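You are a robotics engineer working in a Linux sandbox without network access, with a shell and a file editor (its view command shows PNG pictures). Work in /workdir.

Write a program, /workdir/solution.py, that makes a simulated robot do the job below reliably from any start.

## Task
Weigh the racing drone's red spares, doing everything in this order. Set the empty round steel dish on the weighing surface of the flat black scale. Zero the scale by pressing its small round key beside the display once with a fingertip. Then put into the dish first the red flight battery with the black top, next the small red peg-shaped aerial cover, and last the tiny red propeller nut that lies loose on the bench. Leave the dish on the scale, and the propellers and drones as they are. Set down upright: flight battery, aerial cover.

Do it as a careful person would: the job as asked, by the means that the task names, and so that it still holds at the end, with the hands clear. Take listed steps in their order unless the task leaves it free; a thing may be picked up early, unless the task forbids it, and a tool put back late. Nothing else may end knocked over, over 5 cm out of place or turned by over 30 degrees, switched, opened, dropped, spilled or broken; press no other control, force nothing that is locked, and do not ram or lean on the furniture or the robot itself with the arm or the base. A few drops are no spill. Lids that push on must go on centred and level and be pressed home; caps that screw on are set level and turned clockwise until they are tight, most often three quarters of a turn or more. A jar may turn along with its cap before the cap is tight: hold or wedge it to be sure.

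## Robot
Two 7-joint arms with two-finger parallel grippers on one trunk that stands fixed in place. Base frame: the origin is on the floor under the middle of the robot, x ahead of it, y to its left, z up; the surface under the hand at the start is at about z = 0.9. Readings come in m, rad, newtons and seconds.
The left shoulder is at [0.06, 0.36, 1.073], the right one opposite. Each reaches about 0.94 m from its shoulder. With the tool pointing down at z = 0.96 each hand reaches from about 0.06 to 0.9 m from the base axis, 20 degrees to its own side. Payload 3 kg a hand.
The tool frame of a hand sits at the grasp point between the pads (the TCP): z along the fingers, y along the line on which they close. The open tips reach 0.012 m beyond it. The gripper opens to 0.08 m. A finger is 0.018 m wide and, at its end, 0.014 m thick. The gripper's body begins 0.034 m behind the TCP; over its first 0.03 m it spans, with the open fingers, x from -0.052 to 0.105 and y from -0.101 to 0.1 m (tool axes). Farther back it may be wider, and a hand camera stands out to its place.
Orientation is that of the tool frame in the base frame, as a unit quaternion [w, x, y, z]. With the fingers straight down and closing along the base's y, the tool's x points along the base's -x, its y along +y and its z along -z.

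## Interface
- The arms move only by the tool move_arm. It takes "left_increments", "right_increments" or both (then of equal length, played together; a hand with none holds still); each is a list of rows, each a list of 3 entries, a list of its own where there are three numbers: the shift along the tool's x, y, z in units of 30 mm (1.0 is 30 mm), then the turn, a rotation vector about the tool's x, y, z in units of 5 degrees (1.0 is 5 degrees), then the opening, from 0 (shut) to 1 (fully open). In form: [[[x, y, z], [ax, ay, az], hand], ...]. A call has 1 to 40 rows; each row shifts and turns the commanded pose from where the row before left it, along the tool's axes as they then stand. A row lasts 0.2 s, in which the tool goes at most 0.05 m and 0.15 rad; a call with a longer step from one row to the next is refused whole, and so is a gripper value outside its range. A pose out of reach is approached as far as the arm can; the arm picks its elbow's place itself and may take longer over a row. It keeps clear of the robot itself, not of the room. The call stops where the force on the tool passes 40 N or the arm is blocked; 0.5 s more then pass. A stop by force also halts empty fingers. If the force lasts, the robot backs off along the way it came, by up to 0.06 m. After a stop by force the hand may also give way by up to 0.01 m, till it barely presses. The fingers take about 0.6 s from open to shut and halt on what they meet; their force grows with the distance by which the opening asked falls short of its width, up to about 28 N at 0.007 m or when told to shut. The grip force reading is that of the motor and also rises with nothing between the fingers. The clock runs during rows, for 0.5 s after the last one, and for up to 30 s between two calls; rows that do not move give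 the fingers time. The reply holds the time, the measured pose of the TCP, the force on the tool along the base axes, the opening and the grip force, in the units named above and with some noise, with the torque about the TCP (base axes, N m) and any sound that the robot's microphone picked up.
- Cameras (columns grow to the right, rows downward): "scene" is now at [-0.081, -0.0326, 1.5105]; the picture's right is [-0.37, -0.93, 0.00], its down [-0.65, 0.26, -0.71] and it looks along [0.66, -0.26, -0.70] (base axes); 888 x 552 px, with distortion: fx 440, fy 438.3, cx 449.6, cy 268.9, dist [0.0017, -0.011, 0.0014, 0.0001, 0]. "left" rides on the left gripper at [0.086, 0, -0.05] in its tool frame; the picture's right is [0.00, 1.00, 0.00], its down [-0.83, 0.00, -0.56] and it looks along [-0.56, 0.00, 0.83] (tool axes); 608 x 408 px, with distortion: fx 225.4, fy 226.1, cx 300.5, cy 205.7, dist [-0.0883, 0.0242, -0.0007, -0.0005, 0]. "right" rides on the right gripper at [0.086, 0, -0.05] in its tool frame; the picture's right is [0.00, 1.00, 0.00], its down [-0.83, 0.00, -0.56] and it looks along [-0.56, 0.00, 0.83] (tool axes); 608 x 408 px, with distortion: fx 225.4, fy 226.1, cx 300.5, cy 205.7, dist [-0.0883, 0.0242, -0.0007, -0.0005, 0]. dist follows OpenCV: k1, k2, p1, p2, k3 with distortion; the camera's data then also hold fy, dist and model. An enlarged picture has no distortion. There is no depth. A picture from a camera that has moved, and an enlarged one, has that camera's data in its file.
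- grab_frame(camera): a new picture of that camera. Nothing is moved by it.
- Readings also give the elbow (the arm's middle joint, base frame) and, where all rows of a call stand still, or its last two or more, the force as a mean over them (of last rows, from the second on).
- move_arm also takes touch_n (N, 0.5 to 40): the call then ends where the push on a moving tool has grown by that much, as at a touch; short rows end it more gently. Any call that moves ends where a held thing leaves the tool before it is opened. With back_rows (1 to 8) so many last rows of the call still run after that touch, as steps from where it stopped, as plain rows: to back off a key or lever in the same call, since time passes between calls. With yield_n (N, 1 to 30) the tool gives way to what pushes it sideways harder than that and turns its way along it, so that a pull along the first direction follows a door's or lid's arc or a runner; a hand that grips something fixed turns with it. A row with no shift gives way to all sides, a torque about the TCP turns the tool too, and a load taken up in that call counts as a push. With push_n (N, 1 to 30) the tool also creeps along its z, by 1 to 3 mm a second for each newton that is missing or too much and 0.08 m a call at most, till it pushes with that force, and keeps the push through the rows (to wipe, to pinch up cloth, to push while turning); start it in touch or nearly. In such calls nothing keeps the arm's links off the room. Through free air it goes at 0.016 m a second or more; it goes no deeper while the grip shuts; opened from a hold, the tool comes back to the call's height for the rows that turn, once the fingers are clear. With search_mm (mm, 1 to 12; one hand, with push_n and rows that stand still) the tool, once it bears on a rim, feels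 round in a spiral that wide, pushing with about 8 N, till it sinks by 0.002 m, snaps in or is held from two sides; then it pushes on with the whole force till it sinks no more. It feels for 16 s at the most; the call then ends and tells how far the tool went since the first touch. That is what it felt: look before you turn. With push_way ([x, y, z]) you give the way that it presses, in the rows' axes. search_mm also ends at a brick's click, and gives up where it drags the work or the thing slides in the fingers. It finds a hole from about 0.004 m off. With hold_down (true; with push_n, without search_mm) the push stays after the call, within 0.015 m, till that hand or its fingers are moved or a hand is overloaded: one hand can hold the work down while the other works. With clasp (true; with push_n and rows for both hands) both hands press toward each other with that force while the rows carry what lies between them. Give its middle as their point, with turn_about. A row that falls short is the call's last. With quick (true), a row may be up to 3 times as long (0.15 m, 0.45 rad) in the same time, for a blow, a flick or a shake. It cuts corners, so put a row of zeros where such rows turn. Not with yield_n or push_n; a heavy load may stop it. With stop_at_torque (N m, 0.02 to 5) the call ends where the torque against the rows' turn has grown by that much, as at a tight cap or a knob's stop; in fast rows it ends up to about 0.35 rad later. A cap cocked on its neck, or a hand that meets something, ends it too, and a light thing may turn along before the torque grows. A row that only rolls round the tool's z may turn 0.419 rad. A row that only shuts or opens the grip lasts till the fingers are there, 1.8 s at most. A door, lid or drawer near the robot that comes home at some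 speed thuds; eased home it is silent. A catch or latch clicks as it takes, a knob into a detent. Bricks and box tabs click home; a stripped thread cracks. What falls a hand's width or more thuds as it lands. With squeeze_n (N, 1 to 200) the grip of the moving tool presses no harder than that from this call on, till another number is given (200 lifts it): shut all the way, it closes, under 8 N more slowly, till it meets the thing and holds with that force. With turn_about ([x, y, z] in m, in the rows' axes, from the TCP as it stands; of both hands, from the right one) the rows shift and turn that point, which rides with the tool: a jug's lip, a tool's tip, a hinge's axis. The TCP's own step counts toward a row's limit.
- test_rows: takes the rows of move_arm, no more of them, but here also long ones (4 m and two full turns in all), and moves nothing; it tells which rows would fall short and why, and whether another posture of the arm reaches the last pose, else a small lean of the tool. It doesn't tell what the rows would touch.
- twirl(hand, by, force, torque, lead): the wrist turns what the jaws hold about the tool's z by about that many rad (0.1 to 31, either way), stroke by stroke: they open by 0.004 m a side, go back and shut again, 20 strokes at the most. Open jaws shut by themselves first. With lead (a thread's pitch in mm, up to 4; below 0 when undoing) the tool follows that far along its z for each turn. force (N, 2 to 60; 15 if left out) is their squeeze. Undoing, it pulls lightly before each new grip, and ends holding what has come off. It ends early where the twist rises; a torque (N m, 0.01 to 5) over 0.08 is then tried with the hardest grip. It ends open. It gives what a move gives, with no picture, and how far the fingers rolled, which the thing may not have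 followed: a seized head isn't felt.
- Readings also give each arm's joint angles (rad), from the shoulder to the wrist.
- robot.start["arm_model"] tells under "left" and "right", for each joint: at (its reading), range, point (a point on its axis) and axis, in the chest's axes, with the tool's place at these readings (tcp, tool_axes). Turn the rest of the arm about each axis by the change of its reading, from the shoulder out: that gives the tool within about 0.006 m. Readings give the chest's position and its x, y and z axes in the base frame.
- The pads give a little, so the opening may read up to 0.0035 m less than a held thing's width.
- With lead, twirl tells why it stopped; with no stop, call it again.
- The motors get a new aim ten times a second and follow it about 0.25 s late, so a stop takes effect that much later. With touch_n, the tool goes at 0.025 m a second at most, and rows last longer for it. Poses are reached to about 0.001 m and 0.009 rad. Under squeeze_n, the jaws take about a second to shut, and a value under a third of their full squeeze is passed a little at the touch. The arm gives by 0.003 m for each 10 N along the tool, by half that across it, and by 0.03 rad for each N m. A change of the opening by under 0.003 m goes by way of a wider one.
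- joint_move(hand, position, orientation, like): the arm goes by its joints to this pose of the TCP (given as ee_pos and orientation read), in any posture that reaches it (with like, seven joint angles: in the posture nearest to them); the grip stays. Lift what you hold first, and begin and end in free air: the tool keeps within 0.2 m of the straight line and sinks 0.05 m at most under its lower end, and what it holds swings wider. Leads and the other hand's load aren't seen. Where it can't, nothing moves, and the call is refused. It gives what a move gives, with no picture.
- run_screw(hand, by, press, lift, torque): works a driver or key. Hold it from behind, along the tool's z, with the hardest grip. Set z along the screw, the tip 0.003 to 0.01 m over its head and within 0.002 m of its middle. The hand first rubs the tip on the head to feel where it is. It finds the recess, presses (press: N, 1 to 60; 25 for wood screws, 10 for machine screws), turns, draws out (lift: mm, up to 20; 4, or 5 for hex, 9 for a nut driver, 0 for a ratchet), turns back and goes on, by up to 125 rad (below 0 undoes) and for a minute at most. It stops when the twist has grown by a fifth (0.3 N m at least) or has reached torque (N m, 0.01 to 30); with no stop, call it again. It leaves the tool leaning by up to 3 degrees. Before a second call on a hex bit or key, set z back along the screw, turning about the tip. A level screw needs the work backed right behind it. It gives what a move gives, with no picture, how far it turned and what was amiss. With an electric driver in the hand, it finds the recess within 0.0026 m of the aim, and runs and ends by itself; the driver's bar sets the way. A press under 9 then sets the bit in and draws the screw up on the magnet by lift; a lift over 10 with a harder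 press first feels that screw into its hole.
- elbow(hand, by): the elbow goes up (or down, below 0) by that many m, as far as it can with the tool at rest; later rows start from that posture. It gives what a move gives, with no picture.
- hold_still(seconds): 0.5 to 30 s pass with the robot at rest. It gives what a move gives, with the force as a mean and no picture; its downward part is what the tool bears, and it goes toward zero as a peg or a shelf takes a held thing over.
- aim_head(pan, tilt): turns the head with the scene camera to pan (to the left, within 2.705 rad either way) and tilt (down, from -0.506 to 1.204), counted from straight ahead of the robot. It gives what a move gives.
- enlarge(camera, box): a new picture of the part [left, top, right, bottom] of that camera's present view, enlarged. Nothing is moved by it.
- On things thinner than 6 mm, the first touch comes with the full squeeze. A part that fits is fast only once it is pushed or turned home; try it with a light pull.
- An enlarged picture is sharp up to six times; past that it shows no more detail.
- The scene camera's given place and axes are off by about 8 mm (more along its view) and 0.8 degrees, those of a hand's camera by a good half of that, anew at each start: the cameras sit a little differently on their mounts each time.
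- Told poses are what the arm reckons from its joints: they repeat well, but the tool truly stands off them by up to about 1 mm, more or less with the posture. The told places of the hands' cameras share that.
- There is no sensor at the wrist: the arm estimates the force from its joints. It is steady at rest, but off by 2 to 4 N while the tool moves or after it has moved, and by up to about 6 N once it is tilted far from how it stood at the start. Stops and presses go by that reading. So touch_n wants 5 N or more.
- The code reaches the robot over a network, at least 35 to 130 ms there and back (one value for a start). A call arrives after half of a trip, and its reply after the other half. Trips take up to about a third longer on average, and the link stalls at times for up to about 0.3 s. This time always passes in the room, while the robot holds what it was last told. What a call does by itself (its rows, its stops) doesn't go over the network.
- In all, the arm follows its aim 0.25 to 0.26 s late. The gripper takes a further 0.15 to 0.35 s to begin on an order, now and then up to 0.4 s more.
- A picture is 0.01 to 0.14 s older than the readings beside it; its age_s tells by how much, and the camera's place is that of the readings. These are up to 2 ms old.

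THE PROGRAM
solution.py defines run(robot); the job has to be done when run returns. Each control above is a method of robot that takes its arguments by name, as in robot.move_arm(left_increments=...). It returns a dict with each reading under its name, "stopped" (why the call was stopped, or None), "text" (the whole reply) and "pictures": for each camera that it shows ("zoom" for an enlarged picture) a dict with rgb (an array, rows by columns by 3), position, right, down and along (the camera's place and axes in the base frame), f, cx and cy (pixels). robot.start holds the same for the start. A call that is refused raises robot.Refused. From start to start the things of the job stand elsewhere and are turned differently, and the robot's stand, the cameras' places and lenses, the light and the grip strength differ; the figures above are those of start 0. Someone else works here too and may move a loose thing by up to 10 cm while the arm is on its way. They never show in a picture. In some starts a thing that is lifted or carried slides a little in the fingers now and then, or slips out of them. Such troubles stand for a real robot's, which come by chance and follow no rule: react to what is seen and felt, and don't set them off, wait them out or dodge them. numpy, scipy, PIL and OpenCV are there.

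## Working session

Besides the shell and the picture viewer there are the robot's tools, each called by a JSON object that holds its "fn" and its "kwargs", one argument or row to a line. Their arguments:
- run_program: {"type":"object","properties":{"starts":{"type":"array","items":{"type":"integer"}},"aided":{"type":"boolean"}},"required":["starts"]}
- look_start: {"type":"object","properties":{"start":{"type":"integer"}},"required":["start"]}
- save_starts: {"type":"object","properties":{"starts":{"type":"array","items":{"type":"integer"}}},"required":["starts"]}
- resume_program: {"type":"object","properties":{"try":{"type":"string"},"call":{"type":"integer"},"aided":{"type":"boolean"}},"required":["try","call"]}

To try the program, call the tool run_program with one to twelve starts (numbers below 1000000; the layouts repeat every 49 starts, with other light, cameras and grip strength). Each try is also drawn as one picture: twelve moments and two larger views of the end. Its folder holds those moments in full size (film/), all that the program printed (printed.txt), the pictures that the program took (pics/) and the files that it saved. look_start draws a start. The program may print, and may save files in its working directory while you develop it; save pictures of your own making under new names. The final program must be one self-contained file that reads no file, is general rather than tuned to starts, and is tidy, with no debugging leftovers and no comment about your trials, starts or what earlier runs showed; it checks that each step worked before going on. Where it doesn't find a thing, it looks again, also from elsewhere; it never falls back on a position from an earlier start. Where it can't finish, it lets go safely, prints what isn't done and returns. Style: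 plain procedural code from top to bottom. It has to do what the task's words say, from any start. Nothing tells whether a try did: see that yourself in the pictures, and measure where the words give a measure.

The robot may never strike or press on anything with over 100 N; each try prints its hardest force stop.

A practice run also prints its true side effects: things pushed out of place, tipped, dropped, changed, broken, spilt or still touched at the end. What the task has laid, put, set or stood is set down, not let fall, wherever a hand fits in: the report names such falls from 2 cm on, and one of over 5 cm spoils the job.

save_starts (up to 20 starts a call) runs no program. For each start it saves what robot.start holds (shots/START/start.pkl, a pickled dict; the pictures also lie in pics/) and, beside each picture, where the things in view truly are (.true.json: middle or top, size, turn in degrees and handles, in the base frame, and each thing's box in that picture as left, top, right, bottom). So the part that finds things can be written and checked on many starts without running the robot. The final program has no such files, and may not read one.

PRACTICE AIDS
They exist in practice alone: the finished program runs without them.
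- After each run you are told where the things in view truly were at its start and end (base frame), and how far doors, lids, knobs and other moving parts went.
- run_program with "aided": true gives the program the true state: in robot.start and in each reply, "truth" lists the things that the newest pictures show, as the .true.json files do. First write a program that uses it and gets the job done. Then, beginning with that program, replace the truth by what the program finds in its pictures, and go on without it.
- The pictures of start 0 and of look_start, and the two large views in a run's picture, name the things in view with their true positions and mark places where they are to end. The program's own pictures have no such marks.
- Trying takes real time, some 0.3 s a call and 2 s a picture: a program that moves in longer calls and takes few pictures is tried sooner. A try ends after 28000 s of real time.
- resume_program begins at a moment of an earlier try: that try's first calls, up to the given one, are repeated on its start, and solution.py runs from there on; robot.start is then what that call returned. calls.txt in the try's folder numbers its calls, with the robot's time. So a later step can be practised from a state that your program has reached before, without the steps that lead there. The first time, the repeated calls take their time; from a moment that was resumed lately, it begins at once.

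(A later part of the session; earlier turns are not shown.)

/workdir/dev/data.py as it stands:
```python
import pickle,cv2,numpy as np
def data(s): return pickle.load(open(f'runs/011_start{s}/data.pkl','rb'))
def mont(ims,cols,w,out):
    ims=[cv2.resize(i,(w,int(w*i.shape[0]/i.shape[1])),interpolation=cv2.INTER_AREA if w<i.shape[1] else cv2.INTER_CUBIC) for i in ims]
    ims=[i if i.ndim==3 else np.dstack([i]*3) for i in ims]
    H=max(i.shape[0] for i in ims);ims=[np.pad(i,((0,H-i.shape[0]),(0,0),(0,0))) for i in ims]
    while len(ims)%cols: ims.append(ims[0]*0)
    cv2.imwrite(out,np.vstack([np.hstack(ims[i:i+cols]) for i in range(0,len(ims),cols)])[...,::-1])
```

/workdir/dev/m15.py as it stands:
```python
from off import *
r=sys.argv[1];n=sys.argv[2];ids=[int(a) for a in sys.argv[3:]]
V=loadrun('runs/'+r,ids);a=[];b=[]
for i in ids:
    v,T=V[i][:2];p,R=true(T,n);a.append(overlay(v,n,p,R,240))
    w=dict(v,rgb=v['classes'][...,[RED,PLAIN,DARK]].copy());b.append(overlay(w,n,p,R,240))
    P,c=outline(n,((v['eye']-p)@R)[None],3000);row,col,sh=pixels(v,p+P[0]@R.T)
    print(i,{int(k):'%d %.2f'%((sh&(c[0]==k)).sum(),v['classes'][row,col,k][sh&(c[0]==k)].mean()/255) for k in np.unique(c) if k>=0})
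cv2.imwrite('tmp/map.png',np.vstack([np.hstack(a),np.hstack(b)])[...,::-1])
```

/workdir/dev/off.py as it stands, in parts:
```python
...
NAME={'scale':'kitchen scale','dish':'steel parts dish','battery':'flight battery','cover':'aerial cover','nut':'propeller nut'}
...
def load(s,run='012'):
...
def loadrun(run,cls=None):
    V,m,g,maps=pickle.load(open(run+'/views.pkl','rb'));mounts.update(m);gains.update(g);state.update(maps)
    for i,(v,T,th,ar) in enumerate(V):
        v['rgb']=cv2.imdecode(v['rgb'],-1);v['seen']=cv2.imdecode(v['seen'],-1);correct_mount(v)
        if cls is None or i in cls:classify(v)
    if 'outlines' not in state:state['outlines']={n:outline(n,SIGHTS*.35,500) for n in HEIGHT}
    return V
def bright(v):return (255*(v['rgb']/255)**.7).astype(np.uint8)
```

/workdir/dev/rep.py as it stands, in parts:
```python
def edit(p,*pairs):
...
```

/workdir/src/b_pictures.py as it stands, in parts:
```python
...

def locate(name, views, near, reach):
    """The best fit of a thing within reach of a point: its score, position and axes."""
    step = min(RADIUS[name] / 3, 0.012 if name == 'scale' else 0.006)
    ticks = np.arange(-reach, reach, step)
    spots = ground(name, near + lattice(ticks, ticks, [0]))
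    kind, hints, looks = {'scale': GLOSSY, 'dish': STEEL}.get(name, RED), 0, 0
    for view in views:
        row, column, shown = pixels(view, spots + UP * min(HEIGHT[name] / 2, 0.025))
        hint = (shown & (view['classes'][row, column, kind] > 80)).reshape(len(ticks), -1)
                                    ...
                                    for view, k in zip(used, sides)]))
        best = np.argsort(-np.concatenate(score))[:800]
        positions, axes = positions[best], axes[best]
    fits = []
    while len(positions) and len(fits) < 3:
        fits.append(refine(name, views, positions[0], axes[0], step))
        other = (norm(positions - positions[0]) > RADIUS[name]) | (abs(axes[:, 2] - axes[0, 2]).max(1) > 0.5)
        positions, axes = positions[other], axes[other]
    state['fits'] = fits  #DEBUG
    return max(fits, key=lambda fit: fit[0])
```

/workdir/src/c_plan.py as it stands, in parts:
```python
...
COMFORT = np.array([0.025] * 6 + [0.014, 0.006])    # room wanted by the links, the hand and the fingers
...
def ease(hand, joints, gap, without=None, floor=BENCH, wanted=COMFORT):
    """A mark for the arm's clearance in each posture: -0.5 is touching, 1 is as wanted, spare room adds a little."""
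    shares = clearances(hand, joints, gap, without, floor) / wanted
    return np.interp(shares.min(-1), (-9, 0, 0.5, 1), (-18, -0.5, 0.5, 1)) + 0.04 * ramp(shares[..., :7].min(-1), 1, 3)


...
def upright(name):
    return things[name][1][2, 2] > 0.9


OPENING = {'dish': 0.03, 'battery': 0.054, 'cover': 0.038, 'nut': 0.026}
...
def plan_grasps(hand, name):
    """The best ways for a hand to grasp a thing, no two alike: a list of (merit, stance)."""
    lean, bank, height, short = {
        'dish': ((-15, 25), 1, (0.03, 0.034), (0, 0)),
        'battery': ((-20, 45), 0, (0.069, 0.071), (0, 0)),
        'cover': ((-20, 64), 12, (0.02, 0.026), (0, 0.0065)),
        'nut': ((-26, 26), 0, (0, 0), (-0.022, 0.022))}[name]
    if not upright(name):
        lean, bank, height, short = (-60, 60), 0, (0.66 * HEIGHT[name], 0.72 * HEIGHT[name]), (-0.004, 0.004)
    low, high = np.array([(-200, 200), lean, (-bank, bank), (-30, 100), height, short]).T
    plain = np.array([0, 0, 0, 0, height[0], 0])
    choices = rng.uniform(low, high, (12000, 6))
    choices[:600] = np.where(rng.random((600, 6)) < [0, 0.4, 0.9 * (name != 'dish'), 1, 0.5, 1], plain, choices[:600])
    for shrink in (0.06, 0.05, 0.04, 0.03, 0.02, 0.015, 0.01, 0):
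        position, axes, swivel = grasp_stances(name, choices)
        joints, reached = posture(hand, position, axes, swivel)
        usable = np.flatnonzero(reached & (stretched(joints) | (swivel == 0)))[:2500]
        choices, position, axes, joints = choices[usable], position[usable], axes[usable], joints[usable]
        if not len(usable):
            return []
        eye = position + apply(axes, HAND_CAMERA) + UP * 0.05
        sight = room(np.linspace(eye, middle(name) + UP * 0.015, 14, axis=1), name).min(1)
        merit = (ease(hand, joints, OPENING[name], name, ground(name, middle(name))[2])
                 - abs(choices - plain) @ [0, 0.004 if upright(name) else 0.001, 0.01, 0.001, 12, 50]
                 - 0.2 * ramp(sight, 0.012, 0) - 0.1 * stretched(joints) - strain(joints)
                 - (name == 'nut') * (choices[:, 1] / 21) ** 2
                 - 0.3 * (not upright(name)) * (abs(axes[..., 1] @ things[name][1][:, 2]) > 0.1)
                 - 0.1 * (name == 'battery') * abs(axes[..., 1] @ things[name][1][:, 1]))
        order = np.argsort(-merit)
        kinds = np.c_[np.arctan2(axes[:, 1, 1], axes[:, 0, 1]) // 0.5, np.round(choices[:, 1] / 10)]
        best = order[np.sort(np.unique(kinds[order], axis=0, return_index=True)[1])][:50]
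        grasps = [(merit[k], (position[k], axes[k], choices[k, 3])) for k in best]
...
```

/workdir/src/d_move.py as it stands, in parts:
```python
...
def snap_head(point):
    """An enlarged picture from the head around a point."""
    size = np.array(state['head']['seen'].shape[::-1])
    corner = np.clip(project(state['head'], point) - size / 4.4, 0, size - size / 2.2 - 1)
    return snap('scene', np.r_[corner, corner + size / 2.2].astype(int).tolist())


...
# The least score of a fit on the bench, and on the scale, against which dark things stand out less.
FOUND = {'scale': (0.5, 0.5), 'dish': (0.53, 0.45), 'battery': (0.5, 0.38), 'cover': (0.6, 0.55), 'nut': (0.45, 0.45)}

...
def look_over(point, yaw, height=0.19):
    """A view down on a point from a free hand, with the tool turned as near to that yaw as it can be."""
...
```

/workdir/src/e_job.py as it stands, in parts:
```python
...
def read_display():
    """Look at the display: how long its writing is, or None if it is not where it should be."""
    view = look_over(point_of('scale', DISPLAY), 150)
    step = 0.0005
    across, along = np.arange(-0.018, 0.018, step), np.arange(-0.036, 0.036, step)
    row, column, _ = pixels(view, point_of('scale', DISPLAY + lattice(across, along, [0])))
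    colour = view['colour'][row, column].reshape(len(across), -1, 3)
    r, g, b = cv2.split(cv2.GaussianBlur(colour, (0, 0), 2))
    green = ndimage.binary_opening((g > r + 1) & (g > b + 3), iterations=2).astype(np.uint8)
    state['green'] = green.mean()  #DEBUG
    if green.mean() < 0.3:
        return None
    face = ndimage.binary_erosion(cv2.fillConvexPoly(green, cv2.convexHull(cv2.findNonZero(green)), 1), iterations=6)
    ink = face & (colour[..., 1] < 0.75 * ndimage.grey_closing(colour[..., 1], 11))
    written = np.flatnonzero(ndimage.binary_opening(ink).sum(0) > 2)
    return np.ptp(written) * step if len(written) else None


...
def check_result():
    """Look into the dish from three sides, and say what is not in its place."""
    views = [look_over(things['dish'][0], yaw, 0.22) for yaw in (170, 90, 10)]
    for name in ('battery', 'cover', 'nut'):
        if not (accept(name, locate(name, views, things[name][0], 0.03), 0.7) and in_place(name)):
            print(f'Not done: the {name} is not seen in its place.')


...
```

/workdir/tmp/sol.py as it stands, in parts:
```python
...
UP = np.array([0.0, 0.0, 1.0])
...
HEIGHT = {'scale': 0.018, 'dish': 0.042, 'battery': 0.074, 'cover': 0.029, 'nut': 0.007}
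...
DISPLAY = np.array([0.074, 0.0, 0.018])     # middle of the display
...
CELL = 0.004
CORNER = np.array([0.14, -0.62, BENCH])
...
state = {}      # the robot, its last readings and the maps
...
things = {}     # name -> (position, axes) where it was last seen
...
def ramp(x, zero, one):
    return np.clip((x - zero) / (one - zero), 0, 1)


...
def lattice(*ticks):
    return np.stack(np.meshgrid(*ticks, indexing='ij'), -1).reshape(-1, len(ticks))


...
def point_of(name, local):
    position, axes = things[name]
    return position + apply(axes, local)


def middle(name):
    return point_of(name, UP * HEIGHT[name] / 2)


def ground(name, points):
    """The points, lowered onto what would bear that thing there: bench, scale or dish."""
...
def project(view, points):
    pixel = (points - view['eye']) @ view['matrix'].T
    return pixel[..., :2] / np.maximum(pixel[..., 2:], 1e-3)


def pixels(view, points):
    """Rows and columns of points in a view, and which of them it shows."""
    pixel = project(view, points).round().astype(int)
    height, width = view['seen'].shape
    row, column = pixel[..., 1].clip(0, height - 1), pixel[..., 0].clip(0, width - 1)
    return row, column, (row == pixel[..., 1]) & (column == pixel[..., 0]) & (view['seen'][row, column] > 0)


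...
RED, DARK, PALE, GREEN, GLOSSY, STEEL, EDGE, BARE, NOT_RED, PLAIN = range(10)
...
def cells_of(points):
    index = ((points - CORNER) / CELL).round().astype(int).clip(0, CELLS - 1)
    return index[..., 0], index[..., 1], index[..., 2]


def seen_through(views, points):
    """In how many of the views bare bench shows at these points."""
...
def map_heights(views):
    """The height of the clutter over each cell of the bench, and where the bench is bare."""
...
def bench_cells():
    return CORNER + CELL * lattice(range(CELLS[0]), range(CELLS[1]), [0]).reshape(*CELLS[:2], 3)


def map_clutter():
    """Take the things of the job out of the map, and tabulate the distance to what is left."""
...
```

```bash
cd /workdir; cat > dev/m16.py <<'E'
from off import *
def crop(v,X,r,size=240):
    u=project(v,X);k=r*v['lens'][0,0]/((X-v['eye'])@v['matrix'][2])/(size/2)
    M=np.array([[k,0,u[0]-size/2*k],[0,k,u[1]-size/2*k]]);return cv2.warpAffine(bright(v),M,(size,size),flags=cv2.WARP_INVERSE_MAP|cv2.INTER_CUBIC)
if __name__=='__main__':
    rows=[]
    V=loadrun('runs/035_start7',[])
    ims=[crop(V[i][0],np.array(V[i][1][NAME['battery']]['centre']),.06) for i in (43,44,45,46,47,48,51,52,53,54,56,57,60)]
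    V=loadrun('runs/035_start44',[])
    things.update(V[45][2])
    ims+=[crop(V[i][0],point_of('scale',DISPLAY),.05) for i in (45,46)]
    cv2.imwrite('tmp/map.png',np.vstack([np.hstack(ims[k:k+5]) for k in (0,5,10)])[...,::-1])
E
PYTHONPATH=dev python dev/m16.py; grep -E '#1(4[6-9]|5[0-2]) ' runs/035_start44/log.txt | sed -E 's/; the commanded.*\)//' | cut -c1-330
```

```text
  212    #148 m r [0.4734, 0.0592, 0.9933] y45 l-0 b0 s0 sw-7 q4 2.01 gap 0.0 F [-1.0, -3.0, -0.1] 
  213    #149 m r [0.4734, 0.0601, 0.9452] y45 l0 b-1 s0 sw-10 q4 2.04 gap 0.0 F [-1.2, -1.8, 2.3] 
  215    #150 m r [0.4738, 0.0596, 0.9316] y45 l0 b0 s0 sw-10 q4 2.05 gap 0.0 F [-0.7, -0.3, 3.1] stopped in row 10 (right hand): the force on the tool changed by as much as was asked; the commanded pose now lies on the row's line, as far along as the tool got heard: click
  217    #151 m r [0.4736, 0.0593, 0.9915] y45 l-0 b0 s0 sw-8 q4 2.01 gap 0.0 F [-0.6, -1.5, -1.2] 
  221    #152 m r [0.4602, 0.0229, 1.0372] y140 l15 b-0 s0 sw-3 q4 2.10 gap 0.0 F [1.0, -1.5, 0.2] Traceback (most recent call last):
  File "/workdir/dev/m16.py", line 1, in <module>
    from off import *
  File "/workdir/dev/off.py", line 4, in <module>
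    from sol import *
  File "/workdir/tmp/sol.py", line 9, in <module>
    import cv2
ModuleNotFoundError: No module named 'cv2'
```

View /workdir/tmp/map.png

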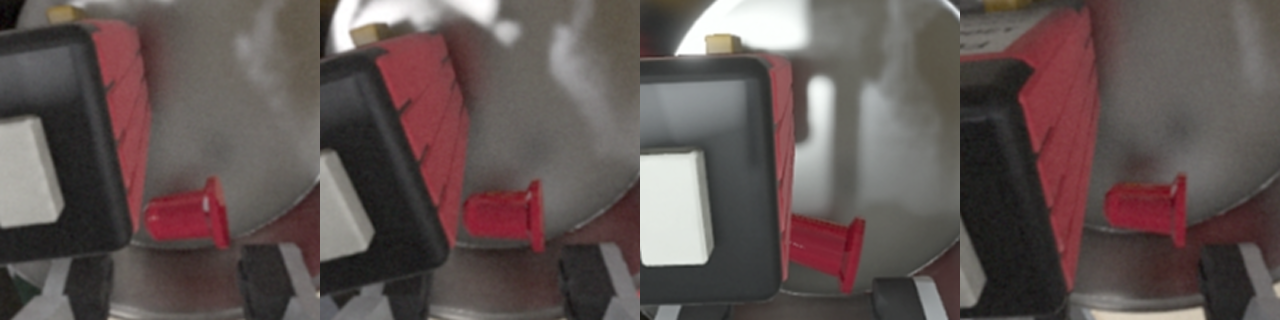

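```bash
cd /workdir; python dev/m16.py
```

```text
(no output)
```

View /workdir/tmp/map.png

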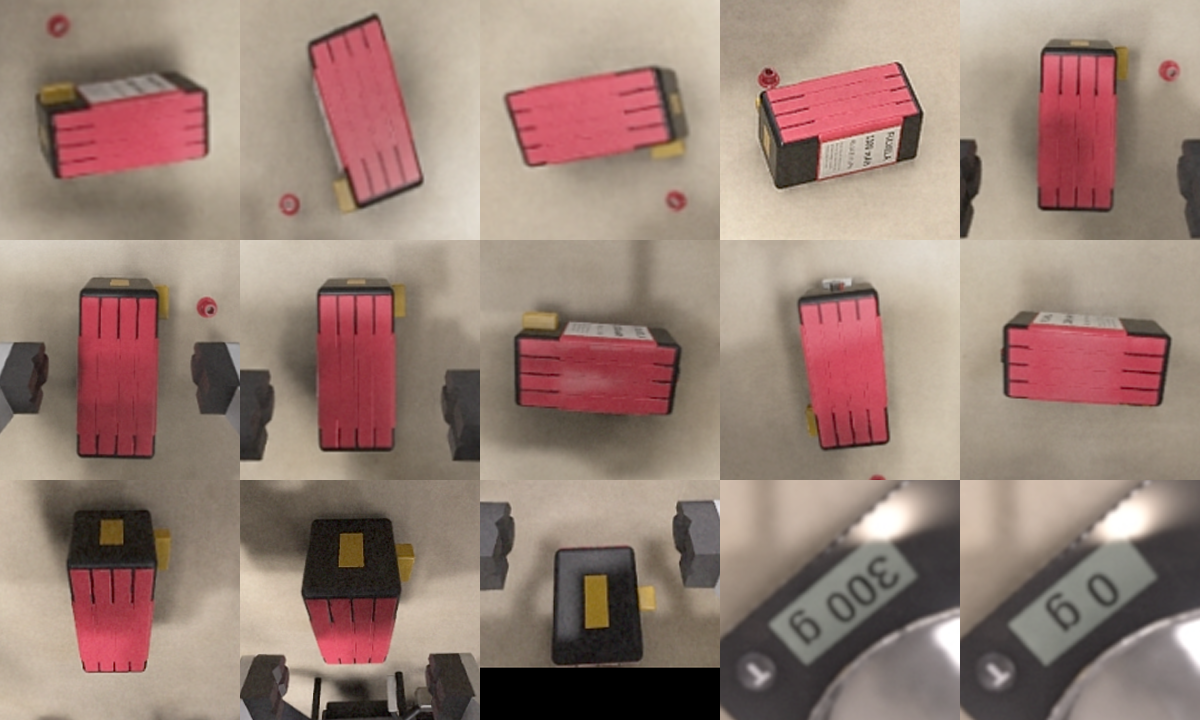

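```bash
cd /workdir; grep -h 'accept -> battery' runs/0{28,29,30,31,32,33,34,35}_*/log.txt | grep -E 'foot 0.93' | awk '{print $6}' | sort | tr '\n' ' '; echo; grep -E 'snap|accept' runs/035_start13/log.txt | awk '($1>270 && $1<295) || $1>450' | cut -c1-110; python dev/m15.py 035_start13 battery 52 53 54 55 56 2>&1 | tail -6
```

```text
0.19 0.28 0.29 0.29 0.30 0.30 0.32 0.33 0.34 0.34 0.35 0.36 0.36 0.37 0.37 0.37 0.37 0.37 0.38 0.39 0.40 0.40 0.41 0.41 0.41 0.41 0.42 0.43 0.43 0.43 0.43 0.43 0.44 0.44 0.45 0.47 0.47 0.47 0.48 0.48 0.49 0.49 0.50 0.50 0.50 0.50 0.50 0.50 0.51 0.51 0.51 0.51 0.52 0.52 0.52 0.53 0.53 0.53 0.54 0.54 0.54 0.55 0.55 0.55 0.55 0.55 0.56 0.56 0.56 0.56 0.56 0.58 0.58 0.59 0.59 0.60 0.60 0.61 0.61 0.61 0.61 0.61 0.62 0.62 0.63 0.66 0.70 0.71 
  276 snap -> view 51 right
  276 accept -> battery False 0.32 [0.362 0.074 0.969] z[0. 0. 1.] yaw 127 TRUE [0.358, 0.072, 0.971] yaw 130.
  281 snap -> view 52 right
  287 snap -> view 53 right
  291 snap -> view 54 right
  291 snap -> view 55 scene
  291 accept -> battery True 0.43 [0.361 0.074 0.969] z[0. 0. 1.] yaw 132 TRUE [0.358, 0.072, 0.971] yaw 130.0
  452 snap -> view 71 left
  452 accept -> nut True 0.83 [0.399 0.026 0.935] z[0. 0. 1.] yaw 0 TRUE [0.398, 0.026, 0.935] yaw -171.0 tilt
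  457 snap -> view 72 left
  468 snap -> view 73 left
  473 snap -> view 74 left
  473 accept -> battery True 0.38 [0.339 0.029 0.969] z[0. 0. 1.] yaw 169 TRUE [0.358, 0.072, 0.971] yaw 130.0
  473 accept -> cover True 0.73 [0.418 0.077 0.947] z[0. 0. 1.] yaw 0 TRUE [0.418, 0.077, 0.946] yaw 100.0 til
  473 accept -> nut True 0.74 [0.398 0.027 0.935] z[0. 0. 1.] yaw 0 TRUE [0.398, 0.026, 0.935] yaw -171.0 tilt
  ret = ret.dtype.type(ret / rcount)
52 {0: '90 0.71', 1: '753 0.81', 2: '67 0.87', 9: '402 0.65'}
53 {0: '76 0.86', 1: '762 0.83', 2: '67 0.66', 9: '399 0.62'}
54 {0: '92 0.89', 1: '750 0.81', 2: '64 0.90', 9: '398 0.87'}
55 {0: '346 0.91', 1: '619 0.82', 2: '300 0.67', 9: '449 0.58'}
56 {0: '0 nan', 1: '0 nan', 2: '0 nan', 9: '0 nan'}
```

View /workdir/tmp/map.png

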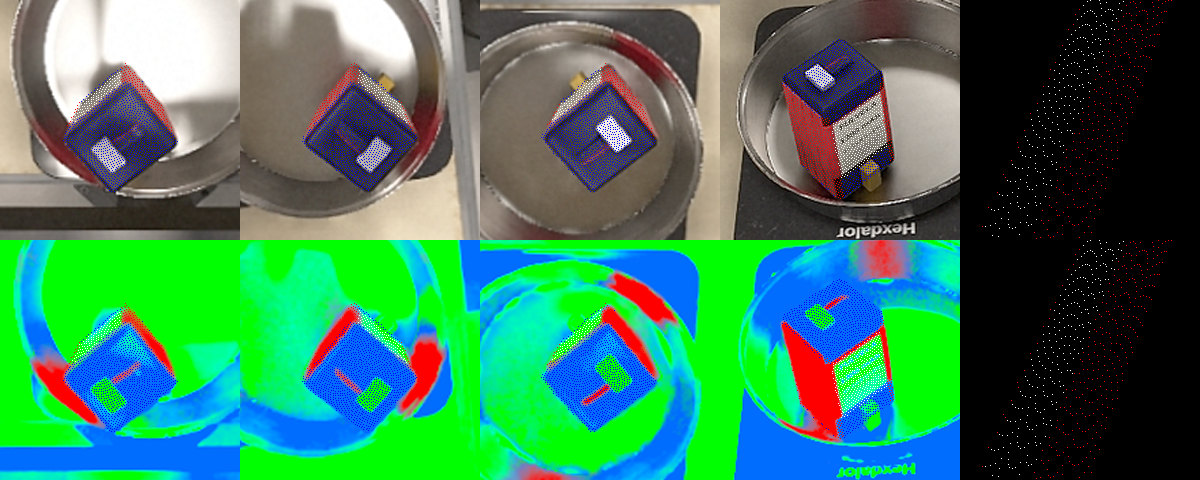

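```bash
cd /workdir; grep -E '^ +2(2[2-9]|3[0-9]|6[0-9]|7[0-8]) ' runs/035_start44/log.txt | grep -v snap | sed -E 's/ +/ /g; s/; the commanded.*//' | cut -c1-190; cat > tmp/t.py <<'E'
import sys;sys.path.insert(0,'dev')
from m16 import *
V=loadrun('runs/035_start44',[46])
things.update(V[46][2]);view=V[46][0]
step = 0.0005
across, along = np.arange(-0.018, 0.018, step), np.arange(-0.036, 0.036, step)
row, column, _ = pixels(view, point_of('scale', DISPLAY + lattice(across, along, [0])))
colour = view['colour'][row, column].reshape(len(across), -1, 3)
r, g, b = cv2.split(cv2.GaussianBlur(colour, (0, 0), 2))
green = ndimage.binary_opening((g > r + 1) & (g > b + 3), iterations=2).astype(np.uint8)
d=cv2.resize(np.vstack([colour.clip(0,255).astype(np.uint8),np.dstack([green*255]*3)]),(408,408))
top=np.hstack([bright(V[47][0]),bright(V[48][0])]);bot=np.hstack([bright(V[54][0]),d,np.zeros((408,200,3),np.uint8)])
cv2.imwrite('tmp/map.png',np.vstack([top,bot])[...,::-1])
E
python tmp/t.py
```

```text
 222 read_display -> 0.0455 0.63
 222 plan_transfer -> battery -0.14 of -0.14
 222 pick battery r [0.564, -0.2871, 0.969] y87 l0 b0 s0 [152 240 200 146 115 66 8 2]
 222 route -> None z 1.06 [152 239 234 194 129 74 36 57] 
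 227 #155 m r [0.5633, -0.2869, 1.0641] y87 l0 b0 s0 sw2 q4 2.21 gap 0.0542 F [0.4, -2.6, 0.3] 
 227 travel -> ok
 228 accept -> battery True 0.82 [ 0.565 -0.287 0.937] z[0. 0. 1.] yaw 89 TRUE [0.567, -0.287, 0.939] yaw -92.0 tilt 0 foot 0.9
 231 #158 m r [0.5653, -0.2869, 1.0132] y88 l0 b-0 s0 sw1 q4 2.28 gap 0.0542 F [-1.3, -1.6, 0.9] 
 232 accept -> battery True 0.86 [ 0.564 -0.287 0.937] z[0. 0. 1.] yaw 91 TRUE [0.567, -0.287, 0.939] yaw -92.0 tilt 0 foot 0.9
 234 #161 m r [0.566, -0.2866, 0.9901] y88 l-0 b-0 s0 sw0 q4 2.30 gap 0.0542 F [-0.8, 1.7, 5.9] stopped in row 8 (right hand): the force on the tool changed by as much as was asked
 235 #162 m r [0.5661, -0.2866, 0.99] y88 l-0 b-0 s0 sw0 q4 2.30 gap 0.0542 F [-0.4, 1.8, 5.8] 
 236 #163 m r [0.5627, -0.2868, 1.0112] y87 l-0 b-0 s0 sw1 q4 2.29 gap 0.0542 F [0.6, -3.2, 0.0] 
 236 pick -> False
 236 search battery
 236 route -> None z 1.07 [149 237 216 180 156 107 38 11] 
 263 #174 m r [0.5644, -0.2869, 1.0631] y-179 l-6 b-0 s0 sw1 q4 2.12 gap 0.0542 F [1.9, -1.7, -1.8] 
 263 travel -> ok
 264 accept -> battery True 0.74 [ 0.565 -0.288 0.937] z[0. 0. 1.] yaw 90 TRUE [0.567, -0.287, 0.939] yaw -92.0 tilt 0 foot 0.9
 267 #177 m r [0.5647, -0.2877, 1.0136] y-179 l-6 b0 s0 sw-0 q4 2.19 gap 0.0542 F [-0.1, -2.5, -1.0] 
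 268 accept -> battery True 0.76 [ 0.565 -0.287 0.937] z[0. 0. 1.] yaw 88 TRUE [0.567, -0.287, 0.939] yaw -92.0 tilt 0 foot 0.9
 271 #180 m r [0.5652, -0.2869, 0.9695] y-179 l-6 b-0 s0 sw-1 q4 2.23 gap 0.0542 F [1.0, -0.3, 0.1] 
 273 #181 m r [0.5652, -0.287, 0.9695] y-179 l-6 b-0 s0 sw-1 q4 2.23 gap 0.0393 F [0.6, -0.5, 0.1] 
 274 #182 m r [0.5652, -0.287, 0.971] y-179 l-6 b-0 s0 sw-1 q4 2.23 gap 0.0393 F [0.7, -1.7, -1.6] 
 275 #183 m r [0.5769, -0.2773, 0.9713] y-179 l-6 b-0 s0 sw-2 q4 2.19 gap 0.0393 F [-0.2, -1.8, -1.4] 
 276 #184 m r [0.5769, -0.2775, 0.9927] y-179 l-6 b-0 s0 sw-1 q4 2.17 gap 0.0393 F [0.7, -0.2, -1.4] 
 276 pick -> True
 276 put in_dish
 276 route -> battery z [0.99 0.99 0.99 0.99 1.04 1.05 1.05 1.05 1.03] [150 236 201 169 144 96 28 14] 15
```

View /workdir/tmp/map.png

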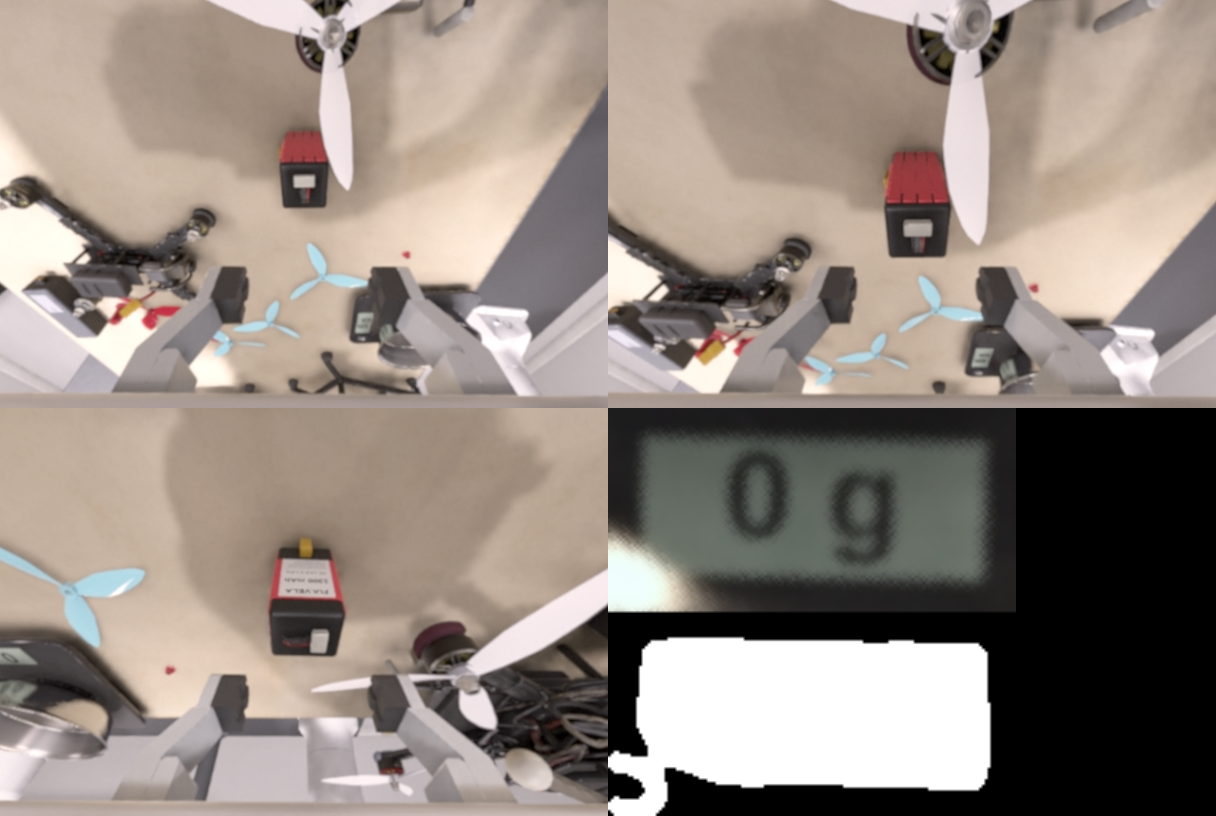

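```bash
cd /workdir; ls runs | grep -E '^012' | tr '\n' ' '; ls tmp | grep -iE 'height|map|raw' | head -5; cat > dev/m17.py <<'E'
from off import *
import os
def raw(r):
    f='tmp/raw_%s.pkl'%r
    if not os.path.exists(f):
        V=loadrun('runs/'+r,range(2,34));map_heights([v[0] for v in V[2:34]]);pickle.dump((state['heights'],state['bare'],V[34][2]),open(f,'wb'))
    state['heights'],state['bare'],th=pickle.load(open(f,'rb'));things.update(th)
def pic(n):
    i,j,_=cells_of(things[n][0]);h=state['heights'][i-15:i+15,j-15:j+15]
    im=cv2.applyColorMap((255*ramp(h,0.04,.1)).astype(np.uint8),cv2.COLORMAP_JET);im[h==0]=255
    im=cv2.resize(im,(210,210),interpolation=0)
    c=point_of(n,np.array([[.0192,.0175,0],[-.0192,.0175,0],[-.0192,-.0175,0],[.0192,-.0175,0]]))
    cv2.polylines(im,[((((c-CORNER)/CELL)[:,1::-1]-[j-15.5,i-15.5])*7).astype(np.int32)],True,(0,0,0));im[0]=0;im[:,0]=0
    return im
if __name__=='__main__':
    a=[];b=[]
    for r in sys.argv[1:]:
        raw(r);a.append(pic('battery'));map_clutter();b.append(pic('battery'))
    cv2.imwrite('tmp/map.png',np.vstack([np.hstack(a),np.hstack(b)]))
E
time python dev/m17.py 035_start44 035_start7 035_start11 035_start16 031_start39 031_start8
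```

```text
012_start10 012_start17 012_start25 012_start3 012_start35 012_start5 012_start6 map.png
real	0m37.652s
user	0m43.812s
sys	0m5.130s
```

View /workdir/tmp/map.png

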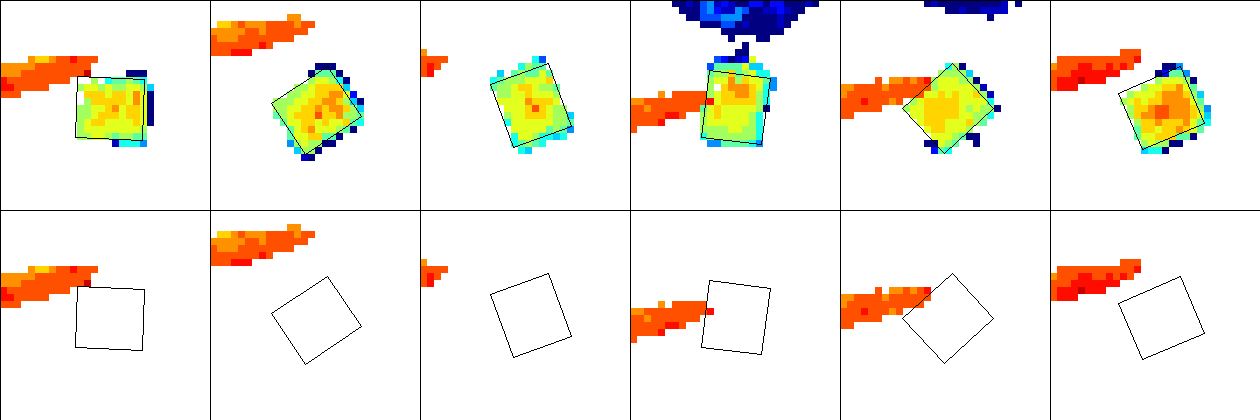

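```bash
cd /workdir; cat > tmp/t.py <<'E'
import sys;sys.path.insert(0,'dev')
from m17 import *
a=[];b=[];c=[]
for r in '035_start44 035_start7 035_start11 035_start16 031_start39 031_start8'.split():
    V=loadrun('runs/'+r,range(2,34));views=[v[0] for v in V[2:34]];raw(r)
    i,j,_=cells_of(things['battery'][0]);P=bench_cells()[i-15:i+15,j-15:j+15]+UP*.088
    pale=0;n=0
    for v in views:
        row,col,sh=pixels(v,P);k=v['classes'][row,col];pale=pale+(sh&(k[...,PALE]>128)&(k[...,BARE]<128));n=n+sh
    st=seen_through(views,P.reshape(-1,3)).reshape(30,30)
    a.append(pic('battery'))
    b.append(cv2.resize(cv2.applyColorMap((255*pale/n).astype(np.uint8),cv2.COLORMAP_JET),(210,210),interpolation=0))
    c.append(cv2.resize(cv2.applyColorMap((255*ramp(st,6,0)).astype(np.uint8),cv2.COLORMAP_JET),(210,210),interpolation=0));print(n.mean())
cv2.imwrite('tmp/map.png',np.vstack([np.hstack(a),np.hstack(b),np.hstack(c)]))
E
python tmp/t.py
```

```text
16.45777777777778
16.43888888888889
16.764444444444443
16.092222222222222
16.06111111111111
16.253333333333334
```

View /workdir/tmp/map.png

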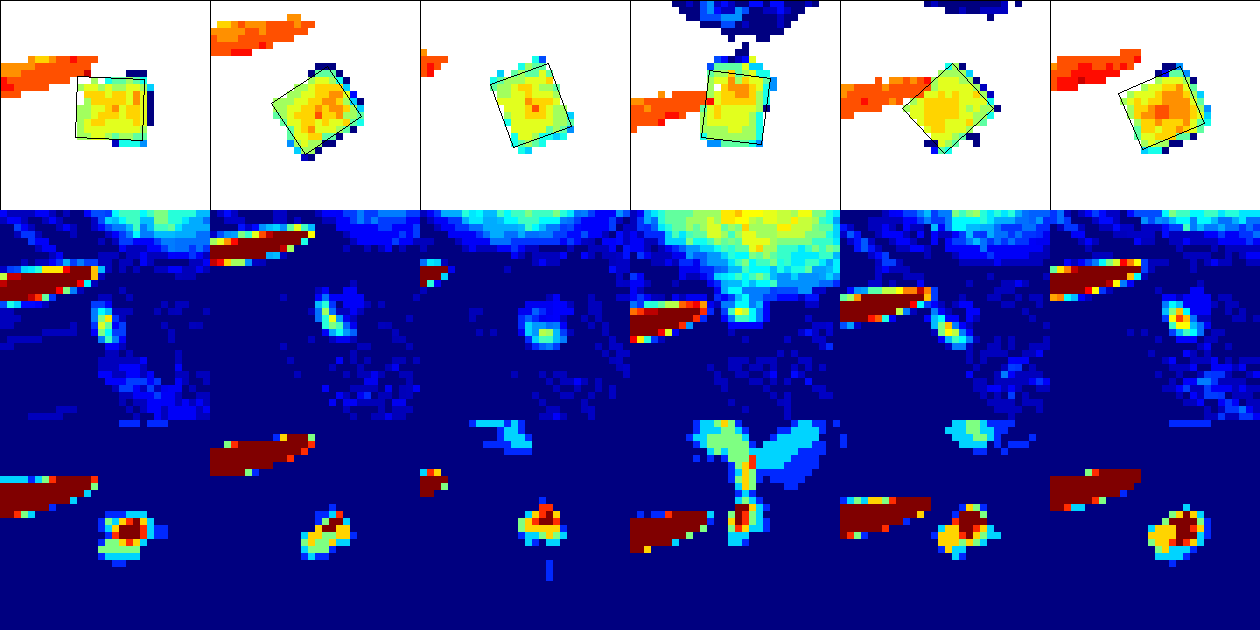

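```bash
cd /workdir; cat dev/rep.py; cp -r src tmp/src_035; cat > tmp/e.py <<'E'
import sys;sys.path.insert(0,'dev')
from rep import edit
edit('c_plan.py',
"'battery': ((-20, 45), 0, (0.069, 0.071), (0, 0)),","'battery': ((-20, 45), 0, (0.069, 0.071), (-0.007, 0.007)),",
"    plain = np.array([0, 0, 0, 0, height[0], 0])\n","    plain, wanted = np.array([0, 0, 0, 0, height[0], 0]), COMFORT.clip(0.012 * (name == 'battery' and upright(name)))\n",
"merit = (ease(hand, joints, OPENING[name], name, ground(name, middle(name))[2])\n","merit = (ease(hand, joints, OPENING[name], name, ground(name, middle(name))[2], wanted)\n",
"0.01, 0.001, 12, 50]","0.01, 0.001, 12, 0.3 / wanted[7]]")
edit('e_job.py',
("    green = ndimage.binary_opening","    return np.ptp(written)"),
"""    green = ndimage.binary_opening((g > r + 1) & (g > b + 3), iterations=2)
    state['green'] = green.mean()  #DEBUG
    rows, columns = (np.flatnonzero(green.mean(axis) > 0.45) for axis in (1, 0))
    if len(rows) < 20 or len(columns) < 40:
        return None
    ink = colour[..., 1] < 0.75 * ndimage.grey_closing(colour[..., 1], 11)
    ink = ndimage.binary_opening(ink[rows[0] + 6:rows[-1] - 5, columns[0] + 6:columns[-1] - 5])
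    written = np.flatnonzero(ink.sum(0) > 2)
""")
E
python tmp/e.py; sed -n '/^def read_display/,/^def press_key/p' src/e_job.py | tail -12; cat > dev/m18.py <<'E'
from off import *
import re
out=[]
for r in sorted(glob.glob('runs/0[23]*')):
    try:L=open(r+'/log.txt').read()
    except: continue
    m=re.findall(r'view (\d+) \w+\n +\d+ read_display -> (\S+)',L)
    if not m: continue
    try:V=loadrun(r,[int(a) for a,b in m])
    except Exception as e: continue
    s=[]
    for a,b in m:
        things.update(V[int(a)][2]);sol.look_over=lambda *x:V[int(a)][0];x=read_display();s.append(x and round(x*1000))
    out.append('%s:%s'%(r[5:8]+'_'+r.split('start')[1],'/'.join(map(str,s))))
print(' '.join(out))
E
python dev/m18.py
```

```text
def edit(p,*pairs):
    s=open('src/'+p).read()
    for a,b in zip(pairs[::2],pairs[1::2]):
        if isinstance(a,tuple):
            i=s.index(a[0]);j=s.index(a[1],i+1) if a[1] else len(s);s=s[:i]+b+s[j:]
        else:
            assert s.count(a)==1,(s.count(a),a);s=s.replace(a,b)
    open('src/'+p,'w').write(s)
    green = ndimage.binary_opening((g > r + 1) & (g > b + 3), iterations=2)
    state['green'] = green.mean()  #DEBUG
    rows, columns = (np.flatnonzero(green.mean(axis) > 0.45) for axis in (1, 0))
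    if len(rows) < 20 or len(columns) < 40:
        return None
    ink = colour[..., 1] < 0.75 * ndimage.grey_closing(colour[..., 1], 11)
    ink = ndimage.binary_opening(ink[rows[0] + 6:rows[-1] - 5, columns[0] + 6:columns[-1] - 5])
    written = np.flatnonzero(ink.sum(0) > 2)
    return np.ptp(written) * step if len(written) else None


def press_key():
020_12:35/26/47/30 020_15:49/29 020_35:49/29 020_4:41/29 026_1:50/30 026_12:50/29 026_23:50/30 026_25:48/28 026_35:49/29 026_8:48/29 028_17:48/30 028_3:49/30 028_35:30/11 028_4:50/30 028_9:50/30 029_0:50/30 029_12:49/29 029_3:49/29 029_5:50/30 029_8:42/29 029_9:50/30 030_0:50/30 030_12:49/29 030_17:38/30 030_3:48/29 030_35:49/49/50/29 030_4:49/30 030_9:50/30 031_25:49/28 031_3:38/30 031_39:50/30 031_5:49/30 031_8:42/29 031_9:49/30 034_11:49/29 034_13:50/30 034_16:48/29 034_23:50/29 034_44:48/28 034_7:46/30 035_11:50/29 035_13:50/30 035_16:49/28 035_44:48/29 035_7:49/30
```

```bash
cd /workdir; cat > tmp/e.py <<'E'
import sys;sys.path.insert(0,'dev')
from rep import edit
edit('b_pictures.py',
"def locate(name, views, near, reach):",
'''def plug_at_foot(views, position, axes):
    """A pose of the lying battery, turned end for end unless the yellow plug shows at its foot."""
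    ticks = np.arange(-0.024, 0.025, 0.003)
    end, yellow = lattice(ticks, ticks, [0, 0.005, 0.01]), np.zeros(2)
    for view in views:
        row, column, shown = pixels(view, position + np.array([end, UP * HEIGHT['battery'] - end]) @ axes.T)
        r, g, b = np.moveaxis(view['colour'][row, column], -1, 0)
        yellow += (shown & (g > 0.72 * r) & (g > 1.5 * b + 10)).sum(1)
    if yellow[1] > yellow[0]:
        return position + HEIGHT['battery'] * axes[:, 2], axes * [-1, 1, -1]
    return position, axes


def locate(name, views, near, reach):''',
"    return max(fits, key=lambda fit: fit[0])\n",
"""    score, position, axes = max(fits, key=lambda fit: fit[0])
    if name == 'battery' and axes[2, 2] < 0.5:
        position, axes = plug_at_foot(views, position, axes)
    return score, position, axes
""",
"    state['fits'] = fits  #DEBUG\n","")
E
python tmp/e.py; cat > tmp/t.py <<'E'
import sys;sys.path.insert(0,'dev')
from off import *
V=loadrun('runs/035_start7',range(43,58))
for ids in ([43,44,45,46],[52,53,54,55],[51]):
    things.update(V[ids[0]][2]);map_clutter();c=np.array(V[ids[-1]][1][NAME['battery']]['centre'])
    f=locate('battery',[V[i][0] for i in ids],c,.04);print(f[0],f[1],f[2][:,2])
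    ticks = np.arange(-0.024, 0.025, 0.003);end=lattice(ticks, ticks, [0, 0.005, 0.01])
    for i in ids:
        view=V[i][0]
        row, column, shown = pixels(view, f[1] + np.array([end, UP * HEIGHT['battery'] - end]) @ f[2].T)
        r, g, b = np.moveaxis(view['colour'][row, column], -1, 0)
        print('  ',i,(shown & (g > 0.72 * r) & (g > 1.5 * b + 10)).sum(1))
E
python tmp/t.py
```

```text
0.817722732730047 [ 0.334 -0.071  0.919] [ 0.167 -0.986  0.   ]
   43 [78  0]
   44 [13  0]
   45 [78  0]
   46 [5 0]
0.8116680333866185 [ 0.394 -0.127  0.919] [-0.08  -0.997 -0.   ]
   52 [106   0]
   53 [33  0]
   54 [0 0]
   55 [0 0]
0.8312648146680335 [ 0.394 -0.129  0.919] [-0.075 -0.997  0.   ]
   51 [80  0]
```

```bash
cd /workdir; cat > tmp/e.py <<'E'
import sys;sys.path.insert(0,'dev')
from rep import edit
edit('d_move.py',"'battery': (0.5, 0.38)","'battery': (0.5, 0.31)")
edit('e_job.py',
"""    views = [look_over(things['dish'][0], yaw, 0.22) for yaw in (170, 90, 10)]
""","""    views = [look_over(things['dish'][0], yaw, 0.22) for yaw in (170, 90, 10)] + [snap_head(middle('dish'))]
""","things[name][0], 0.03), 0.7)","things[name][0], 0.02), 0.7)")
E
python tmp/e.py; ./build.sh dev
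```

```text
1499 solution.py
```

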